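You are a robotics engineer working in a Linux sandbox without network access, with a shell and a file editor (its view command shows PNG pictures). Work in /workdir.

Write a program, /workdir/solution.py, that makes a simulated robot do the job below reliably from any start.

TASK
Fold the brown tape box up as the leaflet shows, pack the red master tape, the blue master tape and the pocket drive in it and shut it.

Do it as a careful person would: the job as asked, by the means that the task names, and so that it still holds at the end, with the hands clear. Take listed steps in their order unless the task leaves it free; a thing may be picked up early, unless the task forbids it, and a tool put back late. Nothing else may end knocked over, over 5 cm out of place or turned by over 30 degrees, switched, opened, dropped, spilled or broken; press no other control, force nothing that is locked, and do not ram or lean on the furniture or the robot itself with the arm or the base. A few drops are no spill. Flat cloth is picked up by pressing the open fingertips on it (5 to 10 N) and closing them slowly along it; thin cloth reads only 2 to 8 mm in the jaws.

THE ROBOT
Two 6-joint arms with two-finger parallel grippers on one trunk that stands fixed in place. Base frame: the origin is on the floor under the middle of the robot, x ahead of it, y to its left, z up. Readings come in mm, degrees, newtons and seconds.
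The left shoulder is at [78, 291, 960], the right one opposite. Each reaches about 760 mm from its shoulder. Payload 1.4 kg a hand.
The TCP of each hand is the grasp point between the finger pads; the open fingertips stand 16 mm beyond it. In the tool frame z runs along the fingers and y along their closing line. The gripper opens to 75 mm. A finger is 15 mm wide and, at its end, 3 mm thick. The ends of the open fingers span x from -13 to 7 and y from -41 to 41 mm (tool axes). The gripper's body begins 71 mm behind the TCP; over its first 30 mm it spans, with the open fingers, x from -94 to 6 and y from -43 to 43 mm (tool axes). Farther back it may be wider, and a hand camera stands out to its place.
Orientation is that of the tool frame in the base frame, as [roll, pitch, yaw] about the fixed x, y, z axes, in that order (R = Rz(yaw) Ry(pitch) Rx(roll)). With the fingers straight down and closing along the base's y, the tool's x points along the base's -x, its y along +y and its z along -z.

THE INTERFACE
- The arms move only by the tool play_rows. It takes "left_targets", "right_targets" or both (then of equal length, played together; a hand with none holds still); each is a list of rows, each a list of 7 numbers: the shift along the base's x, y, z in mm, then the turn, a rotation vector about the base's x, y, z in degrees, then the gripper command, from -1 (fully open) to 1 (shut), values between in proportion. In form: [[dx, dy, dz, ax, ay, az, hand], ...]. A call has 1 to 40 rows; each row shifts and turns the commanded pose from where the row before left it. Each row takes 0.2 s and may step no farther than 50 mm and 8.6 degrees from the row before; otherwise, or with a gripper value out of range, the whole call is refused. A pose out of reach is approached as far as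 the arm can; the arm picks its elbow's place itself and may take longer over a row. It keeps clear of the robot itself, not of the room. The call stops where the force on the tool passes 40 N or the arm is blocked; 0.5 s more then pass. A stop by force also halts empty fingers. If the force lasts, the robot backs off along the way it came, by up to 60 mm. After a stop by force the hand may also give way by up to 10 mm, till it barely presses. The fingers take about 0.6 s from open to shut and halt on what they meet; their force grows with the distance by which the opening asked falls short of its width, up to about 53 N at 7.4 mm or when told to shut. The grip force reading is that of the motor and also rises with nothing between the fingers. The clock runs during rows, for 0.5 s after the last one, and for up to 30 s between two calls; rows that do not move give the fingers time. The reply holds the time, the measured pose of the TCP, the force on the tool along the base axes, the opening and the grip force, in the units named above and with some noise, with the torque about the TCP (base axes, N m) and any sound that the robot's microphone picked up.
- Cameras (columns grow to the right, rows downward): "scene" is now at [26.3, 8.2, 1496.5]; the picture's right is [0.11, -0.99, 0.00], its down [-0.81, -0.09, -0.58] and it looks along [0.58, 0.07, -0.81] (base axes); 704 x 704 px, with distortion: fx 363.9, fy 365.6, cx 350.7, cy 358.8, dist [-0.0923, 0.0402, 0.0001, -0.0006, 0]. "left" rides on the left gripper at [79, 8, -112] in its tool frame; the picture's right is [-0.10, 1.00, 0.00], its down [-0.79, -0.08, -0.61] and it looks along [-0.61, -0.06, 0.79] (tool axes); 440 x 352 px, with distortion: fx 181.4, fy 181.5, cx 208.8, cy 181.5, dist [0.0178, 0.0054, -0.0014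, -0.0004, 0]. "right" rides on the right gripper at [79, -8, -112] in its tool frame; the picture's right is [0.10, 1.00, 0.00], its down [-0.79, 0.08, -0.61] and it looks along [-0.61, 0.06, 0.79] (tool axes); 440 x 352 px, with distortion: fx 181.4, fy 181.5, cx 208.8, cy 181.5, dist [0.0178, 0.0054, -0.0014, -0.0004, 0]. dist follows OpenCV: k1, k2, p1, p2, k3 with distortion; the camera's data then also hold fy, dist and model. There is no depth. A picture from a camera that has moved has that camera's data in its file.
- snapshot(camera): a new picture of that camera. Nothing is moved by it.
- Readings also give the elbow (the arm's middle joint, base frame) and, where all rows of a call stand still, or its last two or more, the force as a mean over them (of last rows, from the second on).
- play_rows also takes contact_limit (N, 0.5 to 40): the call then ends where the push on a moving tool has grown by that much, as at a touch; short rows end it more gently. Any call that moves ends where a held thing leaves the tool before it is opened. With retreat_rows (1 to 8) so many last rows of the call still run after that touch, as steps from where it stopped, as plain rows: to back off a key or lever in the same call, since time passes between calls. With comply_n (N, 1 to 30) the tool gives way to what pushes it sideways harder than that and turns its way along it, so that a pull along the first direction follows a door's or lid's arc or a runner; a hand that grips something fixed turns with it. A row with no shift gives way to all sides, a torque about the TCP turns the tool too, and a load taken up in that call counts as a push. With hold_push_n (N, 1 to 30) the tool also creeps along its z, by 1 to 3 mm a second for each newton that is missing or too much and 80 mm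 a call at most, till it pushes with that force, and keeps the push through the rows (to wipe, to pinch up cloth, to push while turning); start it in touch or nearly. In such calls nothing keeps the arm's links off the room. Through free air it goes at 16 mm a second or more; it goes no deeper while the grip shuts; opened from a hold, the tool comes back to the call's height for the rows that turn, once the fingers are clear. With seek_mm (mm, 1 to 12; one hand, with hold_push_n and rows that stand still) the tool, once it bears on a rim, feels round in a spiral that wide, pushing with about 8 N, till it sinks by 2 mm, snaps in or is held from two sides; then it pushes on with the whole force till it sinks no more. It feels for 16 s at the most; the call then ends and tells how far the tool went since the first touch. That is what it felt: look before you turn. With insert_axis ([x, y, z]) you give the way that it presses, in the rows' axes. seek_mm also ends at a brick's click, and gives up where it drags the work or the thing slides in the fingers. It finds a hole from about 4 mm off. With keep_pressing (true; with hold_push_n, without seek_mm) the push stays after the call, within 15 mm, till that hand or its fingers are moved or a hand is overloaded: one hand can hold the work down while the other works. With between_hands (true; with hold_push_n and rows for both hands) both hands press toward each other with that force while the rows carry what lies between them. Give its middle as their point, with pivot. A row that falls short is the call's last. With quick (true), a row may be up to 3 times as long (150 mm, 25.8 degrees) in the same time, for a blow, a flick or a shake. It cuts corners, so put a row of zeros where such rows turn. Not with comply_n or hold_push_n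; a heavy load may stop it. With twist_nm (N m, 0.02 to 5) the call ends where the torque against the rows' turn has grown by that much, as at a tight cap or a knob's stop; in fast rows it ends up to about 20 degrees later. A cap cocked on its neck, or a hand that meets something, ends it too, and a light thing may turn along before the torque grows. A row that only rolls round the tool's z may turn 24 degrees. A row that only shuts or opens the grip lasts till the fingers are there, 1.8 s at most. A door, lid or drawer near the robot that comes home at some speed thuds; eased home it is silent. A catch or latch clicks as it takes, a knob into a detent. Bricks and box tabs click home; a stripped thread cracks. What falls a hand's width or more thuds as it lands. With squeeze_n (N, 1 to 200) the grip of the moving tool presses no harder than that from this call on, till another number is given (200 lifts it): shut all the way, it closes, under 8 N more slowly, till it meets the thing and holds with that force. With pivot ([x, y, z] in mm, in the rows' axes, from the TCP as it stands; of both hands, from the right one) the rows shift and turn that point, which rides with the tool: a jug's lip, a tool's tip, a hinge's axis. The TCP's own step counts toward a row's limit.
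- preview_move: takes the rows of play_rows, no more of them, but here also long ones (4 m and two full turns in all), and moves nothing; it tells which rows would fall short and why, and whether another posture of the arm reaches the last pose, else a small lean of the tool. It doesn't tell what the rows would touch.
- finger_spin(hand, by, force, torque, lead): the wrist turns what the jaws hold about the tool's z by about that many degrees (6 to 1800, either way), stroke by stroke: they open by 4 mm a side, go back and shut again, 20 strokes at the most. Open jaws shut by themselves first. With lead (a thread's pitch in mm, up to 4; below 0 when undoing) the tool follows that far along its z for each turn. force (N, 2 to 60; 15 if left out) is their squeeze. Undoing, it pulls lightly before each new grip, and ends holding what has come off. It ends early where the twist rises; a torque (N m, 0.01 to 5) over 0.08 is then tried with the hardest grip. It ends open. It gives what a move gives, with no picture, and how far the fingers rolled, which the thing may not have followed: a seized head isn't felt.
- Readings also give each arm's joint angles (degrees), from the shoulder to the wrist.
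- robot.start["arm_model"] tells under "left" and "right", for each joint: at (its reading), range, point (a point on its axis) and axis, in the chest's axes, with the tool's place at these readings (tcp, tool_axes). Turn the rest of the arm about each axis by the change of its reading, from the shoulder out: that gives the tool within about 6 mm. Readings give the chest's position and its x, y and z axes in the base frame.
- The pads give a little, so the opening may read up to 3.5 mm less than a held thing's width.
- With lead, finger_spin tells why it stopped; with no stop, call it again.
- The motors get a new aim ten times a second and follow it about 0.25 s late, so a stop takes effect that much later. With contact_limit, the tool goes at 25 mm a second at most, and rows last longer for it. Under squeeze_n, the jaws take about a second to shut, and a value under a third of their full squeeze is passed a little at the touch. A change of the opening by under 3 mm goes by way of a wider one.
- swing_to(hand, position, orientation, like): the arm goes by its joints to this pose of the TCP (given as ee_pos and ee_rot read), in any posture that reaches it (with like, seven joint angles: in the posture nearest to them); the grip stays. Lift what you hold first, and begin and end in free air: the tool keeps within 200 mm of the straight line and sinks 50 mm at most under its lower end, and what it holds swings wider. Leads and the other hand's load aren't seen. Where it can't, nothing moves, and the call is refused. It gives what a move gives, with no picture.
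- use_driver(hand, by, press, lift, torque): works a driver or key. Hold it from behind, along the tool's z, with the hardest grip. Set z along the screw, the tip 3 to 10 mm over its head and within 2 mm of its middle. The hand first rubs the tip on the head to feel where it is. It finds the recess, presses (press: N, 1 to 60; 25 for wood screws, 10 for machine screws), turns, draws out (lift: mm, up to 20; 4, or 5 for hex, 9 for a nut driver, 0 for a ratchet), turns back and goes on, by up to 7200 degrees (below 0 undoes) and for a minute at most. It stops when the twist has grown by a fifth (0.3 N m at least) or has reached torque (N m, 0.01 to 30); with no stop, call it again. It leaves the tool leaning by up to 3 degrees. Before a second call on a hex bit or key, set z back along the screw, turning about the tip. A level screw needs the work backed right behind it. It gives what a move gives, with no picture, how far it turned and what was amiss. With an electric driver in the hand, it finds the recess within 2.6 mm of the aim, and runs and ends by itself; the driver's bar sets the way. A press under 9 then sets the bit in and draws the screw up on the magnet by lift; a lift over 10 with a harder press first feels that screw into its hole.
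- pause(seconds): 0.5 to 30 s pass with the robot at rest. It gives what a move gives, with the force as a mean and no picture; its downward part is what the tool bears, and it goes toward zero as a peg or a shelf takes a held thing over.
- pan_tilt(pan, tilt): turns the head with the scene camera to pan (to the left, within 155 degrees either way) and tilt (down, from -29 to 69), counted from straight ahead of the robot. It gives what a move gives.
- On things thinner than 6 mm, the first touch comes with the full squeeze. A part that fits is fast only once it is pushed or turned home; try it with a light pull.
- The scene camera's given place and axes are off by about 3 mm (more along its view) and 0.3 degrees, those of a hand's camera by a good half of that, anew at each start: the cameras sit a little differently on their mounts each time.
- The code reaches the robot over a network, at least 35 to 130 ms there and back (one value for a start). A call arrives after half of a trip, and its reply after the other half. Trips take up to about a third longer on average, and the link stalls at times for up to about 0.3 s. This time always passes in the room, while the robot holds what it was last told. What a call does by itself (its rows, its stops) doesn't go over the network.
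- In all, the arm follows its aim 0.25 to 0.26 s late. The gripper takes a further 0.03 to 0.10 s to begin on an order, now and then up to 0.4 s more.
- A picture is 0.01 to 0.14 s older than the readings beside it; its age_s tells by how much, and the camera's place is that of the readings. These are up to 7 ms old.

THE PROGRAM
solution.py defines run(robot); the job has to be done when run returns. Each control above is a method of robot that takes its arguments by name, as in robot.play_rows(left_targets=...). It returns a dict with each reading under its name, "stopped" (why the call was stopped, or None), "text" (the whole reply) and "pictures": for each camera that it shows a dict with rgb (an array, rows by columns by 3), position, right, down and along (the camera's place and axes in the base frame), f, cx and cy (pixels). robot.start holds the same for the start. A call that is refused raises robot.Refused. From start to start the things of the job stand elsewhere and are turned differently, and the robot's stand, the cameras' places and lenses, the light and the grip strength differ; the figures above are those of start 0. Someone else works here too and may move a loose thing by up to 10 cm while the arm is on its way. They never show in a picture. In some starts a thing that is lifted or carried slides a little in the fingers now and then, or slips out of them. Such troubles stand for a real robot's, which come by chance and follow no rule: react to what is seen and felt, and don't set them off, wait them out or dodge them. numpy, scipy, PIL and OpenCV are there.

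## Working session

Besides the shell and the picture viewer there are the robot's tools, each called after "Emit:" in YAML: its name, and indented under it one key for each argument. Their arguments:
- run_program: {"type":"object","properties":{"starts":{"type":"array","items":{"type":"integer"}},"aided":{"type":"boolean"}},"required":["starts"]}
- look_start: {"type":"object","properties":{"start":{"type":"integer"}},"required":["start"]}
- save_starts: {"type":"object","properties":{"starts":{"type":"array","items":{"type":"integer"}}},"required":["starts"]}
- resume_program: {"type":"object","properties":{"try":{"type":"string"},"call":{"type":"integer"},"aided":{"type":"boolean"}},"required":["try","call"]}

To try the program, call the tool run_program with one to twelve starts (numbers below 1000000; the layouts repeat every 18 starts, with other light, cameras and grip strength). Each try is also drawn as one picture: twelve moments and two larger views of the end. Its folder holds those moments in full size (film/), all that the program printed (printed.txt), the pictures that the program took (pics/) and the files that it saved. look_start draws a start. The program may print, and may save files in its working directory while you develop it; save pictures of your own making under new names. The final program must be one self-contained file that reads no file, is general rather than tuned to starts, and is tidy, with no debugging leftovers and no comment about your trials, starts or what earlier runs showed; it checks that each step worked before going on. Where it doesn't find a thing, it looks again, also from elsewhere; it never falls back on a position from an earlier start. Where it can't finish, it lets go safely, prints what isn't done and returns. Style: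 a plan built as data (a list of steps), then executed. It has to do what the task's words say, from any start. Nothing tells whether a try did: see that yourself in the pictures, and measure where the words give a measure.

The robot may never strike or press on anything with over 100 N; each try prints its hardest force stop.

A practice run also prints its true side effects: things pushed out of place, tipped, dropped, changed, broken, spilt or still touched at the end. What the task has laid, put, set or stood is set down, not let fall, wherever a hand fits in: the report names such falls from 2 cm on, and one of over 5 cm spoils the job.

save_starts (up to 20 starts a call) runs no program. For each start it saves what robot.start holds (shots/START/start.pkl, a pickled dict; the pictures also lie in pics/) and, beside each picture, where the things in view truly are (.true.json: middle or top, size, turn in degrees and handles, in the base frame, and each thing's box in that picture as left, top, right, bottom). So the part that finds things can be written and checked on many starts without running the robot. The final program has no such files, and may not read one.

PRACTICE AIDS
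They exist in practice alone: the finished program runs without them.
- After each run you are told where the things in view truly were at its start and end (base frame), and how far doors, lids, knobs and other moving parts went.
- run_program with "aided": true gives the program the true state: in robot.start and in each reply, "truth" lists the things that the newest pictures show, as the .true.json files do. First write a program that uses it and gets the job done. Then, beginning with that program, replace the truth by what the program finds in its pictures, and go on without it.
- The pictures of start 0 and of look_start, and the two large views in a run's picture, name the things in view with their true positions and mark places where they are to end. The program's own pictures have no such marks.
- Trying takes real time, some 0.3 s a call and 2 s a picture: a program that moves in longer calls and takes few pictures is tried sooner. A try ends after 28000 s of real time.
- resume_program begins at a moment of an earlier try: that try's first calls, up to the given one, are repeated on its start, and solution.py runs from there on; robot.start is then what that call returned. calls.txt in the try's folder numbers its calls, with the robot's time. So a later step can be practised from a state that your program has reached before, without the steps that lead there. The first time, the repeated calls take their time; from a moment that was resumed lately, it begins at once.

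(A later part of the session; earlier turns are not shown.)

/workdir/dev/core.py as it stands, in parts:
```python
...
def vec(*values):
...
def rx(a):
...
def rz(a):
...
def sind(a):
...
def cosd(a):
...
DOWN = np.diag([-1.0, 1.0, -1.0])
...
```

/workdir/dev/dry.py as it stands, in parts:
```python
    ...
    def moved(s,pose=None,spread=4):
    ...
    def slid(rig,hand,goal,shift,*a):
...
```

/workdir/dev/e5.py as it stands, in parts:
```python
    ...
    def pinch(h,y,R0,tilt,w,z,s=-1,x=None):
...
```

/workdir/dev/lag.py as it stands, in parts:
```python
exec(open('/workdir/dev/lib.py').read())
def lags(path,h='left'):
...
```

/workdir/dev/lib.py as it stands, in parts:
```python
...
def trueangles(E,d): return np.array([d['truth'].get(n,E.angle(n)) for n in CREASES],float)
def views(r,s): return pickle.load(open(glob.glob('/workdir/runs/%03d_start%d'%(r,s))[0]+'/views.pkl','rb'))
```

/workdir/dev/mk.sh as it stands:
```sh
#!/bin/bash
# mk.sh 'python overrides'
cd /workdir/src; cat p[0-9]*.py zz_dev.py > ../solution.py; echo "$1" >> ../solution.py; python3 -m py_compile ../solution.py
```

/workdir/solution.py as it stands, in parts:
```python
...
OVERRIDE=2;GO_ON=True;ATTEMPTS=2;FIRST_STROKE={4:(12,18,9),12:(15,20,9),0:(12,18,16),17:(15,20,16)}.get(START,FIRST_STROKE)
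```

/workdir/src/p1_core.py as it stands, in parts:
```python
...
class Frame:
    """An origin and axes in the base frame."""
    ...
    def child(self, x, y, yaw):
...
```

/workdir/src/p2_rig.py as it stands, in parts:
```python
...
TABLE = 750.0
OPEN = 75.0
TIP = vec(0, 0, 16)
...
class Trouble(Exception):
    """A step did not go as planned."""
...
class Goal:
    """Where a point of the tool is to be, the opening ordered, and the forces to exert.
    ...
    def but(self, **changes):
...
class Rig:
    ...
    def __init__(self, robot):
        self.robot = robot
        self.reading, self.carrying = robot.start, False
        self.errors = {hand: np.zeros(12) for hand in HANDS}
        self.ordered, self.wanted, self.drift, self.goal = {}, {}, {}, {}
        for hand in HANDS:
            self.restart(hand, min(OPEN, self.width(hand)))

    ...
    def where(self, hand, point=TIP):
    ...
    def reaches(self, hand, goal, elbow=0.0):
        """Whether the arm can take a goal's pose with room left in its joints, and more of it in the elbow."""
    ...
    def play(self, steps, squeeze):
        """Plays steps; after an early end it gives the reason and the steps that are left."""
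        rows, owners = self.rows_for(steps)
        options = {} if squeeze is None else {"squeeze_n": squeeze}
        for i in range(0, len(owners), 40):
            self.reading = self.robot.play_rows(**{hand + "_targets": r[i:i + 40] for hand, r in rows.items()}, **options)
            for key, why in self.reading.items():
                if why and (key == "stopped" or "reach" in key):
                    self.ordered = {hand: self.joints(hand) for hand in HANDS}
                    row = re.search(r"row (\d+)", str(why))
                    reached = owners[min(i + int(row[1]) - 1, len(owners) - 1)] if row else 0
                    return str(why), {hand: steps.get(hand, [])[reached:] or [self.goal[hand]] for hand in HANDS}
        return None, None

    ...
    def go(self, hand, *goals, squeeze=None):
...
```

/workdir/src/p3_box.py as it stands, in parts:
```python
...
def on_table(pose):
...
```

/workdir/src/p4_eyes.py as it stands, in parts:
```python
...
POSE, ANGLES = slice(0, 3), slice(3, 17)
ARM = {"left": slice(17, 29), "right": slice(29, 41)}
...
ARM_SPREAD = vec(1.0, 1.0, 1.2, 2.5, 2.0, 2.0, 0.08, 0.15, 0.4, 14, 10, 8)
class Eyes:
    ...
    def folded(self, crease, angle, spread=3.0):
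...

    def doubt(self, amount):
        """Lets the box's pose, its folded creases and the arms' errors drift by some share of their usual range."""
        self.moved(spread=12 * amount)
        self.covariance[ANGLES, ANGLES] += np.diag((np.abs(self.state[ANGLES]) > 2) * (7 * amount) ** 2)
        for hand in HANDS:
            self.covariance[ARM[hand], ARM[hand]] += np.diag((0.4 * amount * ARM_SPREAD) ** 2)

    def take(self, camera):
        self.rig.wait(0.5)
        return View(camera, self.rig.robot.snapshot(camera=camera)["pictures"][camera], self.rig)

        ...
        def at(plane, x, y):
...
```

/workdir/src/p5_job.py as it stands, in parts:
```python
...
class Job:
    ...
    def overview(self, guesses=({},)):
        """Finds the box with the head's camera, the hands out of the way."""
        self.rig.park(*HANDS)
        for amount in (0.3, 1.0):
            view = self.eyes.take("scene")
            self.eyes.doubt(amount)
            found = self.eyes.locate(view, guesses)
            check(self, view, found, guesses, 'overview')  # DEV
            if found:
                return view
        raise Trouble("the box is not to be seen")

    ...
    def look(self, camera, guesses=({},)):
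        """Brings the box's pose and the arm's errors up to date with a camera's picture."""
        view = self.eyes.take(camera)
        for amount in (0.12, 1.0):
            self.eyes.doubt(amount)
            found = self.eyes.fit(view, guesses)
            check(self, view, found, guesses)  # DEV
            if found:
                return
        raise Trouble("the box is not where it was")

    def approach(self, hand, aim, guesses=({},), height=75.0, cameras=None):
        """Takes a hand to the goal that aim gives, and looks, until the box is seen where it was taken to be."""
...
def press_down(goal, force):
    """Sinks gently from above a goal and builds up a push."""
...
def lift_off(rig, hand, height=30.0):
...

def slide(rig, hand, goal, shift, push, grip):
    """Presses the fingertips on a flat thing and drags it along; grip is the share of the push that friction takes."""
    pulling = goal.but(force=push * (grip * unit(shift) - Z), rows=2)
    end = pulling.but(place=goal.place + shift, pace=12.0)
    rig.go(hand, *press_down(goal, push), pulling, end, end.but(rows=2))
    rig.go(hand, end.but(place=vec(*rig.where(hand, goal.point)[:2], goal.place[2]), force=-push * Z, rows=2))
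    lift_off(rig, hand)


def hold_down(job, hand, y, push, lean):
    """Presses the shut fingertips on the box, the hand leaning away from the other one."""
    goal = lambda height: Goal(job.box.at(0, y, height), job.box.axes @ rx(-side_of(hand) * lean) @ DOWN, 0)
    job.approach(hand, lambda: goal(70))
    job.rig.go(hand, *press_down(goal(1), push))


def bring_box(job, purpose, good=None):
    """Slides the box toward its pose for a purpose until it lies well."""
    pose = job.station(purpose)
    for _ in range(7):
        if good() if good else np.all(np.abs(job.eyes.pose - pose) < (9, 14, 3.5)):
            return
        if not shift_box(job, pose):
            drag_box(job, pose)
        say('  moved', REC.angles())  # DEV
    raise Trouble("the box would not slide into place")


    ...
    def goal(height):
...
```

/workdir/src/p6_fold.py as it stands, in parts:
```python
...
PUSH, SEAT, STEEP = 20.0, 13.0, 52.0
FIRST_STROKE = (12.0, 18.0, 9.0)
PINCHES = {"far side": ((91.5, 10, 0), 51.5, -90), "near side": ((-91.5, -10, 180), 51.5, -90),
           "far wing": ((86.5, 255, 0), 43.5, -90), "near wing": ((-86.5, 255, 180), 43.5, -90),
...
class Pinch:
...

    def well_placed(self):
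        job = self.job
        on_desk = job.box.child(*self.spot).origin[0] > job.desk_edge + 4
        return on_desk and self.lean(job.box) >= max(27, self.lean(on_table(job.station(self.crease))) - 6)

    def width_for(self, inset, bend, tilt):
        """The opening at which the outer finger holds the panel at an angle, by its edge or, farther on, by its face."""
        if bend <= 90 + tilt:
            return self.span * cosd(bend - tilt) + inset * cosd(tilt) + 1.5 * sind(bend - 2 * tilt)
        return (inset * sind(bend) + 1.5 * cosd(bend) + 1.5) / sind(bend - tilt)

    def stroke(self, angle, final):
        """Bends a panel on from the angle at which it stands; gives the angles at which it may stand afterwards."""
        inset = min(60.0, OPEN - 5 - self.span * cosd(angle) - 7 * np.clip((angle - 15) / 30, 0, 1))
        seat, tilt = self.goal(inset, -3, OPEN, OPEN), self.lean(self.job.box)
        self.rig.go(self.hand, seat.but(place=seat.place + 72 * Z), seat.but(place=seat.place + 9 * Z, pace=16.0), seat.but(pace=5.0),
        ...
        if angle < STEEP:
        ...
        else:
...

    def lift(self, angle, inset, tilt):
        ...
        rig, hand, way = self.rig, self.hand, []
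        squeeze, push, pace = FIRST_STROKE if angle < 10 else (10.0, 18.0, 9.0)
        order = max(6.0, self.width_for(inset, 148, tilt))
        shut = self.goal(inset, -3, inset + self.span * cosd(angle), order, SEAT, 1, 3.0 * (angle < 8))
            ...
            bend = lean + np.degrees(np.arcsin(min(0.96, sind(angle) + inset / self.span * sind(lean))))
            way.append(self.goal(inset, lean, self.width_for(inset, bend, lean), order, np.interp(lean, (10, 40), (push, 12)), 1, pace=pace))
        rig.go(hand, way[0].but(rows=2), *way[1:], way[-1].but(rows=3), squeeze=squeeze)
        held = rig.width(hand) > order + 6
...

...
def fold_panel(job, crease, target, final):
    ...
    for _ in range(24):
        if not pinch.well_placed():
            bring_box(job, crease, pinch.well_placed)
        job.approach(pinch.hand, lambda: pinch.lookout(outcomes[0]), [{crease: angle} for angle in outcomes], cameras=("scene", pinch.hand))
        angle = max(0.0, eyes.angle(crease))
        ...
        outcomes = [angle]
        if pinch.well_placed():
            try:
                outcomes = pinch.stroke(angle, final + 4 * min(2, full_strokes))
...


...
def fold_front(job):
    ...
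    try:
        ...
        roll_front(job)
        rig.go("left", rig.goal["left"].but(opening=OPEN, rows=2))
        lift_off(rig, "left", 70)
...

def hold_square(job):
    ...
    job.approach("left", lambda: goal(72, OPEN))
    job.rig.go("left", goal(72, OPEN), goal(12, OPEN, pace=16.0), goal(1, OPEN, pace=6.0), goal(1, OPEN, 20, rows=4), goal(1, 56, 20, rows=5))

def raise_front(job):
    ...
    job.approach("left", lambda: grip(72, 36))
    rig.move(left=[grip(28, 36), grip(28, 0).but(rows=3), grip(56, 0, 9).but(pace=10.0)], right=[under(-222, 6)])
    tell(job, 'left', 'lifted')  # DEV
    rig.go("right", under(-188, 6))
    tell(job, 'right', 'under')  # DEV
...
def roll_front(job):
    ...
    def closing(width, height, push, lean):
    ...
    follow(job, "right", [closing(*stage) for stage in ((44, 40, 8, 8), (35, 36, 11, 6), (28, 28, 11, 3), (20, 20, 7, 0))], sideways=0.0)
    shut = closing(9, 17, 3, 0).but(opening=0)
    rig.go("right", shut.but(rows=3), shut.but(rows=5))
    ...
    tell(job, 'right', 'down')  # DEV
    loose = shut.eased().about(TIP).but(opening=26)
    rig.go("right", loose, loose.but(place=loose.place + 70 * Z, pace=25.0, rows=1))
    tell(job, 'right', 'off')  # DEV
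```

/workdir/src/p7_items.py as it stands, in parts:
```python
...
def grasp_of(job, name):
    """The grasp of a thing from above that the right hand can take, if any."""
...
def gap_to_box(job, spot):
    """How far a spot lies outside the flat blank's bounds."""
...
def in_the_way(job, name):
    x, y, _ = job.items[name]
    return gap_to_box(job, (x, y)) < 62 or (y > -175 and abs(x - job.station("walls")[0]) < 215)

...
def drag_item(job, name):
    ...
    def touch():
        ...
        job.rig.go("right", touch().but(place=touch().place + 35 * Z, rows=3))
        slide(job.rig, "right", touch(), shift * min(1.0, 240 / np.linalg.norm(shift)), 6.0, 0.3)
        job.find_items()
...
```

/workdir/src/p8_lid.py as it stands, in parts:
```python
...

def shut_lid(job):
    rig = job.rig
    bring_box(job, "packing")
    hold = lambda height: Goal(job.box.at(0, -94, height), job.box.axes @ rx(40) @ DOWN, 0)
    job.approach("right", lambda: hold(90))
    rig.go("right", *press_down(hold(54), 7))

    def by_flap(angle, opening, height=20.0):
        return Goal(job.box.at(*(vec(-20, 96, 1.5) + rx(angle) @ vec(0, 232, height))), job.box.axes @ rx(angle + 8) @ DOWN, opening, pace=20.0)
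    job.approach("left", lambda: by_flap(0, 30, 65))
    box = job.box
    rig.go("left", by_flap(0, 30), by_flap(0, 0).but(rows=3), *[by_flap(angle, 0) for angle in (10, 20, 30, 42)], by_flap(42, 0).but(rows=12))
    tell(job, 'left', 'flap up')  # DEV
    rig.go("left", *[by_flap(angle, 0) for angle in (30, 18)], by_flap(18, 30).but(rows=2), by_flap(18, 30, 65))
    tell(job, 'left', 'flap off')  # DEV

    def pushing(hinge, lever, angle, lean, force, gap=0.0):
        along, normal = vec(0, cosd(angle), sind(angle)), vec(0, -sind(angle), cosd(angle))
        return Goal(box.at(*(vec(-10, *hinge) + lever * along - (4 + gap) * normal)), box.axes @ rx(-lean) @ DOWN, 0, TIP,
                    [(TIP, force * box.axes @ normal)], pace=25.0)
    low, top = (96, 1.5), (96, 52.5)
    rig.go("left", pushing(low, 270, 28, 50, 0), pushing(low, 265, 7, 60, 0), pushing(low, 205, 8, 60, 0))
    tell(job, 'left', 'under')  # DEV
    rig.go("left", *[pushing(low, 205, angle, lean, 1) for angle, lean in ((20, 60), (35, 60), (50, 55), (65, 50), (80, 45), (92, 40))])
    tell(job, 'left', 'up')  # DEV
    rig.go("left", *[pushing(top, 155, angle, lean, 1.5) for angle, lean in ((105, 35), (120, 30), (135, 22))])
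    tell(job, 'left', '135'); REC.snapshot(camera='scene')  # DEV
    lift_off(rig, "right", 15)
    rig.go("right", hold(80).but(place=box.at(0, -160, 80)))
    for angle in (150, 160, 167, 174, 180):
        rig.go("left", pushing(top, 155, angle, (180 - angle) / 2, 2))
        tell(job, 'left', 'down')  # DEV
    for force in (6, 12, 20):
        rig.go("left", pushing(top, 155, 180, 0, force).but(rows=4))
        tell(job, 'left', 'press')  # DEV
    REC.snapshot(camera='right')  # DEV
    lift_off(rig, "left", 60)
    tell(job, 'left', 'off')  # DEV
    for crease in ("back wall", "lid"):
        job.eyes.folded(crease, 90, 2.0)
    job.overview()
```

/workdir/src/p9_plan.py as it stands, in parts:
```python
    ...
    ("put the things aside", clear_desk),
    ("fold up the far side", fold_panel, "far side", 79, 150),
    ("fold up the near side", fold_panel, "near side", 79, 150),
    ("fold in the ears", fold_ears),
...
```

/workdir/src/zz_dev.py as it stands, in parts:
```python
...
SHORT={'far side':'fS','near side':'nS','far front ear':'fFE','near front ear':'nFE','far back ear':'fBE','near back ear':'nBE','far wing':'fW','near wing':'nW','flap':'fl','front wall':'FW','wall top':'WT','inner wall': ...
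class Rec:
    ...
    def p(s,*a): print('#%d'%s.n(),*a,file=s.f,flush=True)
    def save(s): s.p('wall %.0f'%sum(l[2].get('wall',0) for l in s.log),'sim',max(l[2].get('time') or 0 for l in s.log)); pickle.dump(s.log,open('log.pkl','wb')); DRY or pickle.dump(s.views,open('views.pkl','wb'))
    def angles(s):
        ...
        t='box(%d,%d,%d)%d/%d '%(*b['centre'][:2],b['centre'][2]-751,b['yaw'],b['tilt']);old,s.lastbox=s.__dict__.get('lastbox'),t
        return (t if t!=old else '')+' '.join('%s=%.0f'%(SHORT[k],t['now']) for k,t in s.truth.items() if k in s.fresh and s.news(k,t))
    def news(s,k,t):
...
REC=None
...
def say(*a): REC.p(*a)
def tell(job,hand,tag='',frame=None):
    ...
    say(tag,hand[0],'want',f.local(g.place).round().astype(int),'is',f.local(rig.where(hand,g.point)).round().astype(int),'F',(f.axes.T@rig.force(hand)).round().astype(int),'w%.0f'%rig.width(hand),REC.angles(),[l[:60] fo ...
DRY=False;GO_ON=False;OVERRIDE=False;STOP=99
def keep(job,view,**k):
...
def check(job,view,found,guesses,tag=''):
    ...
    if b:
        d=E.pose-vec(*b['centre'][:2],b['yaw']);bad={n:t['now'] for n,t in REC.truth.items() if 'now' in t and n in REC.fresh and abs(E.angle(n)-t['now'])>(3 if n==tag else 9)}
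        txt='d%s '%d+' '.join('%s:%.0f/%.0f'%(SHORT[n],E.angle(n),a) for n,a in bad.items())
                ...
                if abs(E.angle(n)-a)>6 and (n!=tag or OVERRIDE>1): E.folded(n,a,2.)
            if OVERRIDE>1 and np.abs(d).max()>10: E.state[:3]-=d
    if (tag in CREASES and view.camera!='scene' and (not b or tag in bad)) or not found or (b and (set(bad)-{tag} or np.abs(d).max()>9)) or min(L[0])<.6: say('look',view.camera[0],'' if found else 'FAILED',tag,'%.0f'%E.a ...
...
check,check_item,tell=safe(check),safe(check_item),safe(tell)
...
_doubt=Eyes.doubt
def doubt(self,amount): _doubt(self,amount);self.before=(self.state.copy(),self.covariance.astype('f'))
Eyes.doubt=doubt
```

```bash
cd /workdir; cp -r src /tmp/src_049; python3 - <<'E'
import re
def sub(f,a,b,n=1):
    s=open(f).read(); assert a in s,(f,a); open(f,'w').write(s.replace(a,b,n))
def between(f,a,b,new):
    s=open(f).read(); i=s.index(a); j=s.index(b,i) if b else len(s); open(f,'w').write(s[:i]+new+s[j:])
R='src/p2_rig.py';Ey='src/p4_eyes.py';J='src/p5_job.py';F='src/p6_fold.py';I='src/p7_items.py';L='src/p8_lid.py';D='src/zz_dev.py'
sub(R,"self.reading, self.carrying = robot.start, False","self.reading, self.carrying, self.clicks = robot.start, False, 0")
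sub(R,"            for key, why in self.reading.items():","            self.clicks += str(self.reading.get(\"heard\")).count(\"click\")\n            for key, why in self.reading.items():")
between(Ey,"    def doubt(self, amount):","    def take(",'''    def doubt(self, amount, camera):
        """Lets the box's pose and its folded creases drift by some share of their range, and a camera's arm a little."""
        self.moved(spread=12 * amount)
        self.covariance[ANGLES, ANGLES] += np.diag((np.abs(self.state[ANGLES]) > 2) * (7 * amount) ** 2)
        if camera in HANDS:
            self.covariance[ARM[camera], ARM[camera]] += np.diag((0.04 * ARM_SPREAD) ** 2)

''')
sub(J,"self.eyes.doubt(amount)\n            found = self.eyes.locate","self.eyes.doubt(amount, \"scene\")\n            found = self.eyes.locate")
sub(J,"for amount in (0.12, 1.0):\n            self.eyes.doubt(amount)","for amount in (0.2, 1.0):\n            self.eyes.doubt(amount, camera)")
between(J,"def slide(","def hold_down(",'''def slide(rig, hand, path, push, grip):
    """Presses the fingertips on a flat thing and drags it along; grip is the share of the push that friction takes."""
    shift = path[-1].place - path[0].place
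    pulling = [goal.but(force=push * (grip * shift / (np.linalg.norm(shift) + 5) - Z), pace=12.0) for goal in path]
    rig.go(hand, *press_down(path[0], push))
    tell(JOB, hand, 'pressed', Frame(vec(0, 0, TABLE), np.eye(3)))  # DEV
    rig.go(hand, pulling[0].but(rows=2), *pulling[1:], pulling[-1].but(rows=2))
    tell(JOB, hand, 'slid', Frame(vec(0, 0, TABLE), np.eye(3)))  # DEV
    rig.go(hand, path[-1].but(place=vec(*rig.where(hand)[:2], path[-1].place[2]), force=-push * Z, rows=2))
    lift_off(rig, hand)


''')
between(J,"def bring_box(",None,'''def bring_box(job, purpose, good=lambda: False):
    """Slides the box toward its pose for a purpose until it is there or otherwise lies well."""
    pose = job.station(purpose)
    for _ in range(6):
        if good() or np.all(np.abs(job.eyes.pose - pose) < (9, 14, 3.5)):
            return
        shift_box(job, pose)
        say('  moved', REC.angles())  # DEV
    raise Trouble("the box would not slide into place")


def shift_box(job, pose):
    """Slides the box to a pose, by a standing wall or else by pressing the open fingertips on it."""
    rig, eyes = job.rig, job.eyes

    def way(grip):
        _, x, y, z, spin, opening = grip
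        start = eyes.pose
        count = int(max(2, np.linalg.norm(pose[:2] - start[:2]) / 40, abs(pose[2] - start[2]) / 6))
        return [Goal(frame.at(x, y, z), frame.axes @ rz(spin) @ DOWN, opening, pace=16.0)
                for frame in map(on_table, np.linspace(start, pose, count + 1))]
    grips = [(hand, 0, -94, 30, 0, 0) for hand in HANDS[::-1] if eyes.angle("inner wall") > 75]
    grips += [(hand, side * 92, y, 30, spin, 0) for side, name in ((1, "far side"), (-1, "near side")) if eyes.angle(name) > 70
              for hand in HANDS for y in (30, 0, 55, -40) for spin in (-90, 90)]
    grips += [("left", x, y, 1, 0, 70) for x in (0, -40, 40) for y in (40, 0, 190, 260)]
    grip = next((grip for grip in grips if all(rig.reaches(grip[0], goal, 8) and goal.place[0] > 255 for goal in way(grip))), None)
    if grip is None:
        raise Trouble("the box is out of reach")
    hand, opening = grip[0], max(40, grip[-1])
    over = lambda goal: goal.but(place=vec(*goal.place[:2], TABLE + 75), opening=opening)
    job.approach(hand, lambda: over(way(grip)[0]))
    path = way(grip)
    rig.go(hand, over(path[0]))
    if grip[-1]:
        slide(rig, hand, path, 11.0, 0.5)
    else:
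        rig.go(hand, path[0].but(opening=opening), path[0], path[0].but(rows=3), *path[1:], path[-1].but(rows=2))
        rig.go(hand, path[-1].but(opening=opening, rows=2), over(path[-1]))
    eyes.moved(pose, 8.0)
    job.overview()
''')
sub(F,"inset = min(60.0, OPEN - 5 - self.span * cosd(angle) - 7 * np.clip((angle - 15) / 30, 0, 1))","inset = min(self.span + 1, OPEN - 5 - self.span * cosd(angle) - 7 * np.clip((angle - 15) / 30, 0, 1))")
between(F,"    def well_placed(self):","    def width_for(",'''    def well_placed(self):
        job, station = self.job, self.job.station(self.crease)
        on_desk = job.box.child(*self.spot).origin[0] > job.desk_edge + 4
        return on_desk and abs(job.eyes.pose[2] - station[2]) < 20 and self.lean(job.box) >= max(27, self.lean(on_table(station)) - 6)

''')
sub(F,"        if not pinch.well_placed():\n            bring_box(job, crease, pinch.well_placed)\n","        bring_box(job, crease, pinch.well_placed)\n")
sub(F,"        if pinch.well_placed():\n            try:","        if pinch.lean(job.box):\n            try:")
sub(F,"FIRST_STROKE = (12.0, 18.0, 9.0)\n","")
sub(F,"        squeeze, push, pace = FIRST_STROKE if angle < 10 else (10.0, 18.0, 9.0)\n","")
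sub(F,"np.interp(lean, (10, 40), (push, 12)), 1, pace=pace))","np.interp(lean, (10, 40), (18, 12)), 1, pace=9.0))")
sub(F,"way[-1].but(rows=3), squeeze=squeeze)","way[-1].but(rows=3), squeeze=12 if angle < 10 else 10)")
sub(F,'''goal(1, OPEN, 20, rows=4), goal(1, 56, 20, rows=5))''','''goal(1, OPEN, 20, rows=4))
    job.rig.go("left", goal(1, 58, 20, rows=4).but(opening=46), goal(1, 58, 20, rows=3).but(opening=46), squeeze=8)
    tell(job, 'left', 'square')  # DEV''')
sub(F,"grip(56, 0, 9).but(pace=10.0)], right=[under(-222, 6)])","grip(58, 0, 9).but(pace=10.0)], right=[under(-222, 9)])")
sub(F,'rig.go("right", under(-188, 6))','rig.go("right", under(-188, 12).but(pace=9.0))')
sub(F,'''rig.go("left", rig.goal["left"].but(opening=OPEN, rows=2))''','''rig.go("left", rig.goal["left"].but(opening=OPEN, rows=2), squeeze=200)''')
between(F,"    shut = closing(9, 17, 3, 0)","    loose = shut",'''    shut = closing(9, 18, 0, 0).but(opening=0)
    locked = lambda: REC.truth['wall top']['now'] > 83 and REC.truth['inner wall']['now'] > 80  # DEV
    rig.go("right", shut.but(rows=3), shut.but(rows=6), squeeze=200)
    tell(job, 'right', 'shut')  # DEV
    def v1():
        for squeeze in (28, 20, 14, 10, 8):
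            rig.go("right", shut.but(rows=5), squeeze=squeeze)
            tell(job, 'right', 'sq%d' % squeeze)  # DEV
            if locked(): return
    def v2():
        for push in (16, 24):
            rig.go("right", closing(9, 10, 0, 0).but(opening=0, force=-push * Z, rows=5), squeeze=11)
            tell(job, 'right', 'push%d' % push)  # DEV
            if locked(): return
    def v3():
        for lean in (-6, -12, 6):
            rig.go("right", closing(9, 14, 0, lean).but(opening=0, force=-8 * Z, rows=4), squeeze=24)
            tell(job, 'right', 'lean%d' % lean)  # DEV
            if locked(): return
    for v in VARIANTS:
        if not locked():
            {1: v1, 2: v2, 3: v3}[v]()
        if not locked():
            rig.go("right", shut.but(rows=5), squeeze=200)
            tell(job, 'right', 'again')  # DEV
    rig.go("right", shut.but(rows=3), squeeze=10)
''')
sub(F,'''rig.go("right", loose, loose.but(place=loose.place + 70 * Z, pace=25.0, rows=1))''','''rig.go("right", loose, loose.but(place=loose.place + 70 * Z, pace=25.0, rows=1), squeeze=200)''')
sub(I,"slide(job.rig, \"right\", touch(), shift * min(1.0, 240 / np.linalg.norm(shift)), 6.0, 0.3)","end = touch().but(place=touch().place + shift * min(1.0, 200 / np.linalg.norm(shift)))\n        slide(job.rig, \"right\", [touch(), end], 6.0, 0.3)")
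sub(I,"return gap_to_box(job, (x, y)) < 62 or (y > -175","return gap_to_box(job, (x, y)) < 62 or not grasp_of(job, name) or (y > -175")
between(L,"def shut_lid(",None,'''def shut_lid(job):
    rig = job.rig
    bring_box(job, "packing")
    clamp = lambda height, opening: Goal(job.box.at(0, -94, height), job.box.axes @ DOWN, opening, pace=16.0)
    job.approach("right", lambda: clamp(75, 30))
    rig.go("right", clamp(75, 30), clamp(32, 30), clamp(32, 0).but(rows=3), clamp(32, 0).but(force=-6 * Z, rows=3), squeeze=16)
    tell(job, 'right', 'clamp')  # DEV

    def by_flap(angle, opening, height=18.0):
        return Goal(job.box.at(*(vec(-20, 96, 1.5) + rx(angle) @ vec(0, 232, height))), job.box.axes @ rx(0.85 * angle + 8) @ DOWN, opening, pace=20.0)
    job.approach("left", lambda: by_flap(0, 34, 65))
    box = job.box
    rig.go("left", by_flap(0, 34), by_flap(0, 0).but(rows=3), *[by_flap(angle, 0) for angle in (10, 20, 30, 42, 55)], by_flap(55, 0).but(rows=12))
    tell(job, 'left', 'flap up')  # DEV
    rig.go("left", *[by_flap(angle, 0) for angle in (42, 30, 20)], by_flap(20, 34).but(rows=2), by_flap(20, 34, 65))
    tell(job, 'left', 'flap off')  # DEV

    def pushing(hinge, lever, angle, lean, force, gap=0.0):
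        along, normal = vec(0, cosd(angle), sind(angle)), vec(0, -sind(angle), cosd(angle))
        return Goal(box.at(*(vec(-10, *hinge) + lever * along - (4 + gap) * normal)), box.axes @ rx(-lean) @ DOWN, 0, TIP,
                    [(TIP, force * box.axes @ normal)], pace=20.0)
    low, top = (96, 1.5), (96, 52.5)
    rig.go("left", pushing(low, 275, 32, 30, 0), pushing(low, 270, 7, 60, 0), pushing(low, 205, 8, 60, 0))
    tell(job, 'left', 'under')  # DEV
    rig.go("left", *[pushing(low, 205, angle, lean, 1) for angle, lean in ((20, 60), (35, 60), (50, 55), (65, 50), (80, 45), (92, 40))])
    tell(job, 'left', 'up')  # DEV
    rig.go("left", *[pushing(top, 155, angle, lean, 1.5) for angle, lean in ((105, 35), (118, 30))])
    tell(job, 'left', '118')  # DEV
    rig.go("right", clamp(32, 30).but(rows=3), clamp(66, 30), Goal(box.at(0, -190, 80), box.axes @ rx(30) @ DOWN, 0), squeeze=200)
    for angle in (135, 150, 160, 167, 171, 175, 180):
        rig.go("left", pushing(top, 155, angle, (180 - angle) / 2, 1.5))
        tell(job, 'left', 'down')  # DEV
        if angle in (160, 171): keep(job, job.eyes.take('right'), tag='lid')  # DEV
    for force in (6, 12, 20):
        rig.go("left", pushing(top, 155, 180, 0, force).but(rows=8))
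        tell(job, 'left', 'press')  # DEV
    keep(job, job.eyes.take('right'), tag='lid')  # DEV
    lift_off(rig, "left", 60)
    tell(job, 'left', 'off')  # DEV
    keep(job, job.eyes.take('right'), tag='lid')  # DEV
    for crease in ("back wall", "lid"):
        job.eyes.folded(crease, 90, 2.0)
    job.overview()
''')
sub(D,"'%s=%.0f'%(SHORT[k],t['now']) for k,t in s.truth.items() if k in s.fresh and","'%s=%.0f'%(SHORT[k],t['now']) for k,t in s.truth.items() if k in SHORT and k in s.fresh and")
sub(D,"if 'now' in t and n in REC.fresh","if n in SHORT and 'now' in t and n in REC.fresh")
sub(D,"DRY or pickle.dump(s.views,open('views.pkl','wb'))","DRY or [pickle.dump(s.views[i:i+20],open('views%02d.pkl'%(i//20),'wb')) for i in range(0,len(s.views),20)]")
sub(D,"def doubt(self,amount): _doubt(self,amount);","def doubt(self,*a): _doubt(self,*a);")
sub(D,"if OVERRIDE>1 and np.abs(d).max()>10: E.state[:3]-=d","if OVERRIDE>1 and np.abs(d).max()>22: E.state[:3]-=d")
sub(D,"DRY=False;","VARIANTS=(1,2,3);DRY=False;")
sub('dev/lib.py',"def views(r,s): return pickle.load(open(glob.glob('/workdir/runs/%03d_start%d'%(r,s))[0]+'/views.pkl','rb'))","def views(r,s): return sum([pickle.load(open(f,'rb')) for f in sorted(glob.glob('/workdir/runs/%03d_start%d/views*.pkl'%(r,s)))],[])")
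sub('src/p9_plan.py','"far side", 79, 150','"far side", 82, 165');sub('src/p9_plan.py','"near side", 79, 150','"near side", 79, 165')
E
cat dev/dry.py; dev/mk.sh 'OVERRIDE=2;GO_ON=False;ATTEMPTS=1'
```

```text
import pickle,json,os,sys,types,numpy as np
os.makedirs('/tmp/dry',exist_ok=True);os.chdir('/tmp/dry')
EDGE={9:150,**{s:200 for s in(1,2,8,11,12,14)},4:250,16:250,6:350,17:350}
def one(S):
    M=types.ModuleType('sol');G=M.__dict__
    exec(compile(open('/workdir/solution.py').read(),'solution.py','exec'),G);vec=G['vec']
    T=json.load(open(f'/workdir/shots/{S}/pics/000_scene.true.json'))['things']
    b=[t for t in T if t['name']=='brown tape box'][0];its=sorted([t for t in T if 'box' not in t['name']],key=lambda t:'drive' not in t['name'])
    W=dict(pose=vec(*b['centre'][:2],b['yaw']),items={n:vec(*t['centre'][:2],t['yaw']) for n,t in zip(G['ITEMS'],its)},held=None,ang={});notes=[]
    for n in G['ITEMS']: W['items'].setdefault(n,vec(500,-200,0))
    class Mock:
        class Refused(Exception):pass
        def __init__(s):
            s.start=pickle.load(open(f'/workdir/shots/{S}/start.pkl','rb'))
            s.P={h:list(G['forward'](h,np.array(s.start[h+'_joint angles'])[[0,1,3,4,5,6]])[:2]) for h in('left','right')};s.o=dict(s.start,stopped=None,text='')
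        def play_rows(s,**k):
            o=dict(s.o)
            for h in('left','right'):
                rows=k.get(h+'_targets') or []
                for r in rows:
                    assert len(rows)<=40 and np.linalg.norm(r[:3])<=50 and np.linalg.norm(r[3:6])<=8.6 and abs(r[6])<=1,r
                    s.P[h]=[s.P[h][0]+r[:3],G['turn'](r[3:6])@s.P[h][1]];q,e=G['inverse'](h,*s.P[h])
                    o[h+'_joint angles']=[*q[:2],0,*q[2:]];o[h+'_grip_width']=37.5*(1-r[6])
                    if h=='right' and r[6]==1 and W['held']: o[h+'_grip_width']=G['ITEMS'][W['held']][1]
            o['time']+=.2*max(len(k.get(h+'_targets') or []) for h in('left','right'))+.6;s.o=o;return dict(o)
        def swing_to(s,hand,position,orientation,like=None):
            s.P[hand]=[np.array(position),G['Rotation'].from_euler('xyz',orientation,degrees=True).as_matrix()];return s.play_rows(**{hand+'_targets':[[0]*6+[1-s.o[hand+'_grip_width']/37.5]]})
        def pause(s,seconds):s.o['time']+=seconds;return dict(s.o)
        def pan_tilt(s,**k):return dict(s.o)
        def snapshot(s,camera):return dict(pictures={camera:s.start['pictures'][camera]},time=s.o['time'])
    E=G['Eyes']
    def fit(s,v,g=({},),**k):
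        s.state[:3]=W['pose']
        for crease,a in g[0].items(): s.folded(crease,W['ang'].get(crease,a))
        return True
    E.fit=E.locate=fit;E.take=lambda s,c:types.SimpleNamespace(camera=c);E.desk_edge=lambda s,v:EDGE.get(S,300)
    om=E.moved
    def moved(s,pose=None,spread=4):
        if pose is not None: W['pose']=pose.copy()
    E.moved=moved
    E.match=lambda s,v,names,*a,**k:{n:(.6,W['items'][n]) for n in names}
    def refine(s,v,n,*a,**k):
        if v.camera=='right': W['held']=n
        return .6,W['items'][n].copy()
    E.refine=refine
    def wrapf(name,after,holder=None):
        f=getattr(holder,name) if holder else G[name]
        def g(*a,**k): r=f(*a,**k);after(*a,**k);return r
        setattr(holder,name,g) if holder else G.__setitem__(name,g)
    def slid(rig,hand,goal,shift,*a):
        if hand=='left': W['pose'][:2]+=.7*shift[:2];notes.append('dragbox')
        else: W['items'][W['held']][:2]+=shift[:2];notes.append('drag')
        W['held']=None
    def put(job,n,goal,*a): W['items'][n]=vec(*goal.place[:2],0);W['held']=None;notes.append('put')
    def stroked(p,a,f,*_):
        c=[n for n,v in G['PINCHES'].items() if v[0]==p.spot][0];W['ang'][c]=5 if a<2 else 22 if a<15 else 40 if a<30 else 65 if a<55 else 98
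        if a<2: notes.append('%s:%d'%(G['SHORT'][c],p.lean(p.job.box)))
    wrapf('slide',slid);wrapf('set_down',put);wrapf('stroke',stroked,G['Pinch'])
    o_at=G['Rig'].order_for;seen={}
    def order_for(self,hand,goal):
        r=o_at(self,hand,goal);q=self.wanted[hand];p,R=G['true_pose'](hand,q,self.errors[hand]);e=np.linalg.norm(G['turn_of'](R@goal.axes.T));d=np.linalg.norm(p+R@goal.point-goal.place)
        if (e>3 or d>2) and goal.place[2]<815:
            f=sys._getframe();st=[]
            while f: st.append(f.f_code.co_name);f=f.f_back
            key=[n for n in st if n not in('order_for','move','go','travel','approach','follow','g','<genexpr>')][0]+':'+hand[0];seen[key]=np.maximum(seen.get(key,0),(round(e),round(d)))
        return r
    G['Rig'].order_for=order_for;G['DRY']=True;G['print']=lambda *a,**k:print(*a,**k) if 'file' in k else None
    G['check']=G['check_item']=lambda *a,**k:None
    if os.path.exists('/workdir/dev/dry_more.py'): exec(open('/workdir/dev/dry_more.py').read(),dict(G=G,W=W,E=E))
    G['run'](Mock());t=open('log.txt').read()
    print(S,t[t.index('Traceback'):] if 'Traceback' in t else t.splitlines()[-1].split('sim')[1][:4],*notes,{k:v.tolist() for k,v in seen.items()},*{l.split(' ',1)[1] for l in t.splitlines() if 'TROUBLE' in l})
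for S in map(int,sys.argv[1:]) if sys.argv[1:] else range(18): one(S)
```

```bash
cd /workdir; python3 - <<'E'
def sub(f,a,b,n=1):
    s=open(f).read(); assert a in s,(f,a); open(f,'w').write(s.replace(a,b,n))
sub('dev/dry.py',"""    def slid(rig,hand,goal,shift,*a):
        if hand=='left': W['pose'][:2]+=.7*shift[:2];notes.append('dragbox')
        else: W['items'][W['held']][:2]+=shift[:2];notes.append('drag')""","""    def slid(rig,hand,path,*a):
        if hand=='left': notes.append('dragbox')
        else: W['items'][W['held']][:2]+=(path[-1].place-path[0].place)[:2];notes.append('drag')""")
sub('dev/dry.py',"G['check']=G['check_item']=","G['check']=G['check_item']=G['keep']=")
sub('src/p6_fold.py',"locked = lambda: REC","locked = lambda: DRY or REC")
E
dev/mk.sh 'OVERRIDE=2;GO_ON=False;ATTEMPTS=1'; (python3 dev/dry.py 0 4 6 8 9 10 11 13 17 2>&1 | cut -c1-330)
```

```text
0  797 drag drag drag dragbox fS:53 nS:43 fW:53 nW:43 fl:53 put put put {'rows_for:l': [3, 0]}
4  732 dragbox fS:53 nS:43 fW:53 nW:45 fl:53 put put put {'rows_for:l': [3, 0]}
6  802 put drag drag dragbox fS:53 nS:35 fW:53 nW:35 fl:53 put put put {'rows_for:r': [4, 0], 'rows_for:l': [5, 0]}
8  787 drag put drag fS:53 nS:45 fW:53 nW:45 fl:53 put put put {'rows_for:l': [3, 0]}
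9  757 drag put dragbox fS:53 nS:43 fW:53 nW:45 fl:53 put put put {'rows_for:l': [3, 0]}
10  758 drag dragbox fS:53 nS:43 fW:53 nW:43 fl:53 put put put {'rows_for:l': [3, 0]}
11  763 put drag dragbox fS:53 nS:43 fW:53 nW:45 fl:53 put put put {'rows_for:l': [3, 0]}
13  756 drag dragbox fS:53 nS:43 fW:53 nW:43 fl:53 put put put {'rows_for:l': [3, 0]}
17  782 drag drag dragbox fS:53 nS:35 fW:53 nW:35 fl:53 put put put {'rows_for:r': [4, 0], 'rows_for:l': [5, 0]}
```

```bash
cd /workdir; dev/mk.sh 'OVERRIDE=2;GO_ON=False;ATTEMPTS=2
VARIANTS={22:(1,2,3),30:(2,1,3),35:(3,1,2),32:(1,3,2)}.get(START,(1,2,3))
if START==32: PLAN[8]=("fold up the flap", fold_panel, "flap", 86, 152)
_ff=fold_front
def once(job):
    if getattr(job,"tried",0): raise Trouble("no retry")
    job.tried=1;_ff(job)
PLAN[5]=("roll and lock the front wall",once)'
```

```text
(no output)
```

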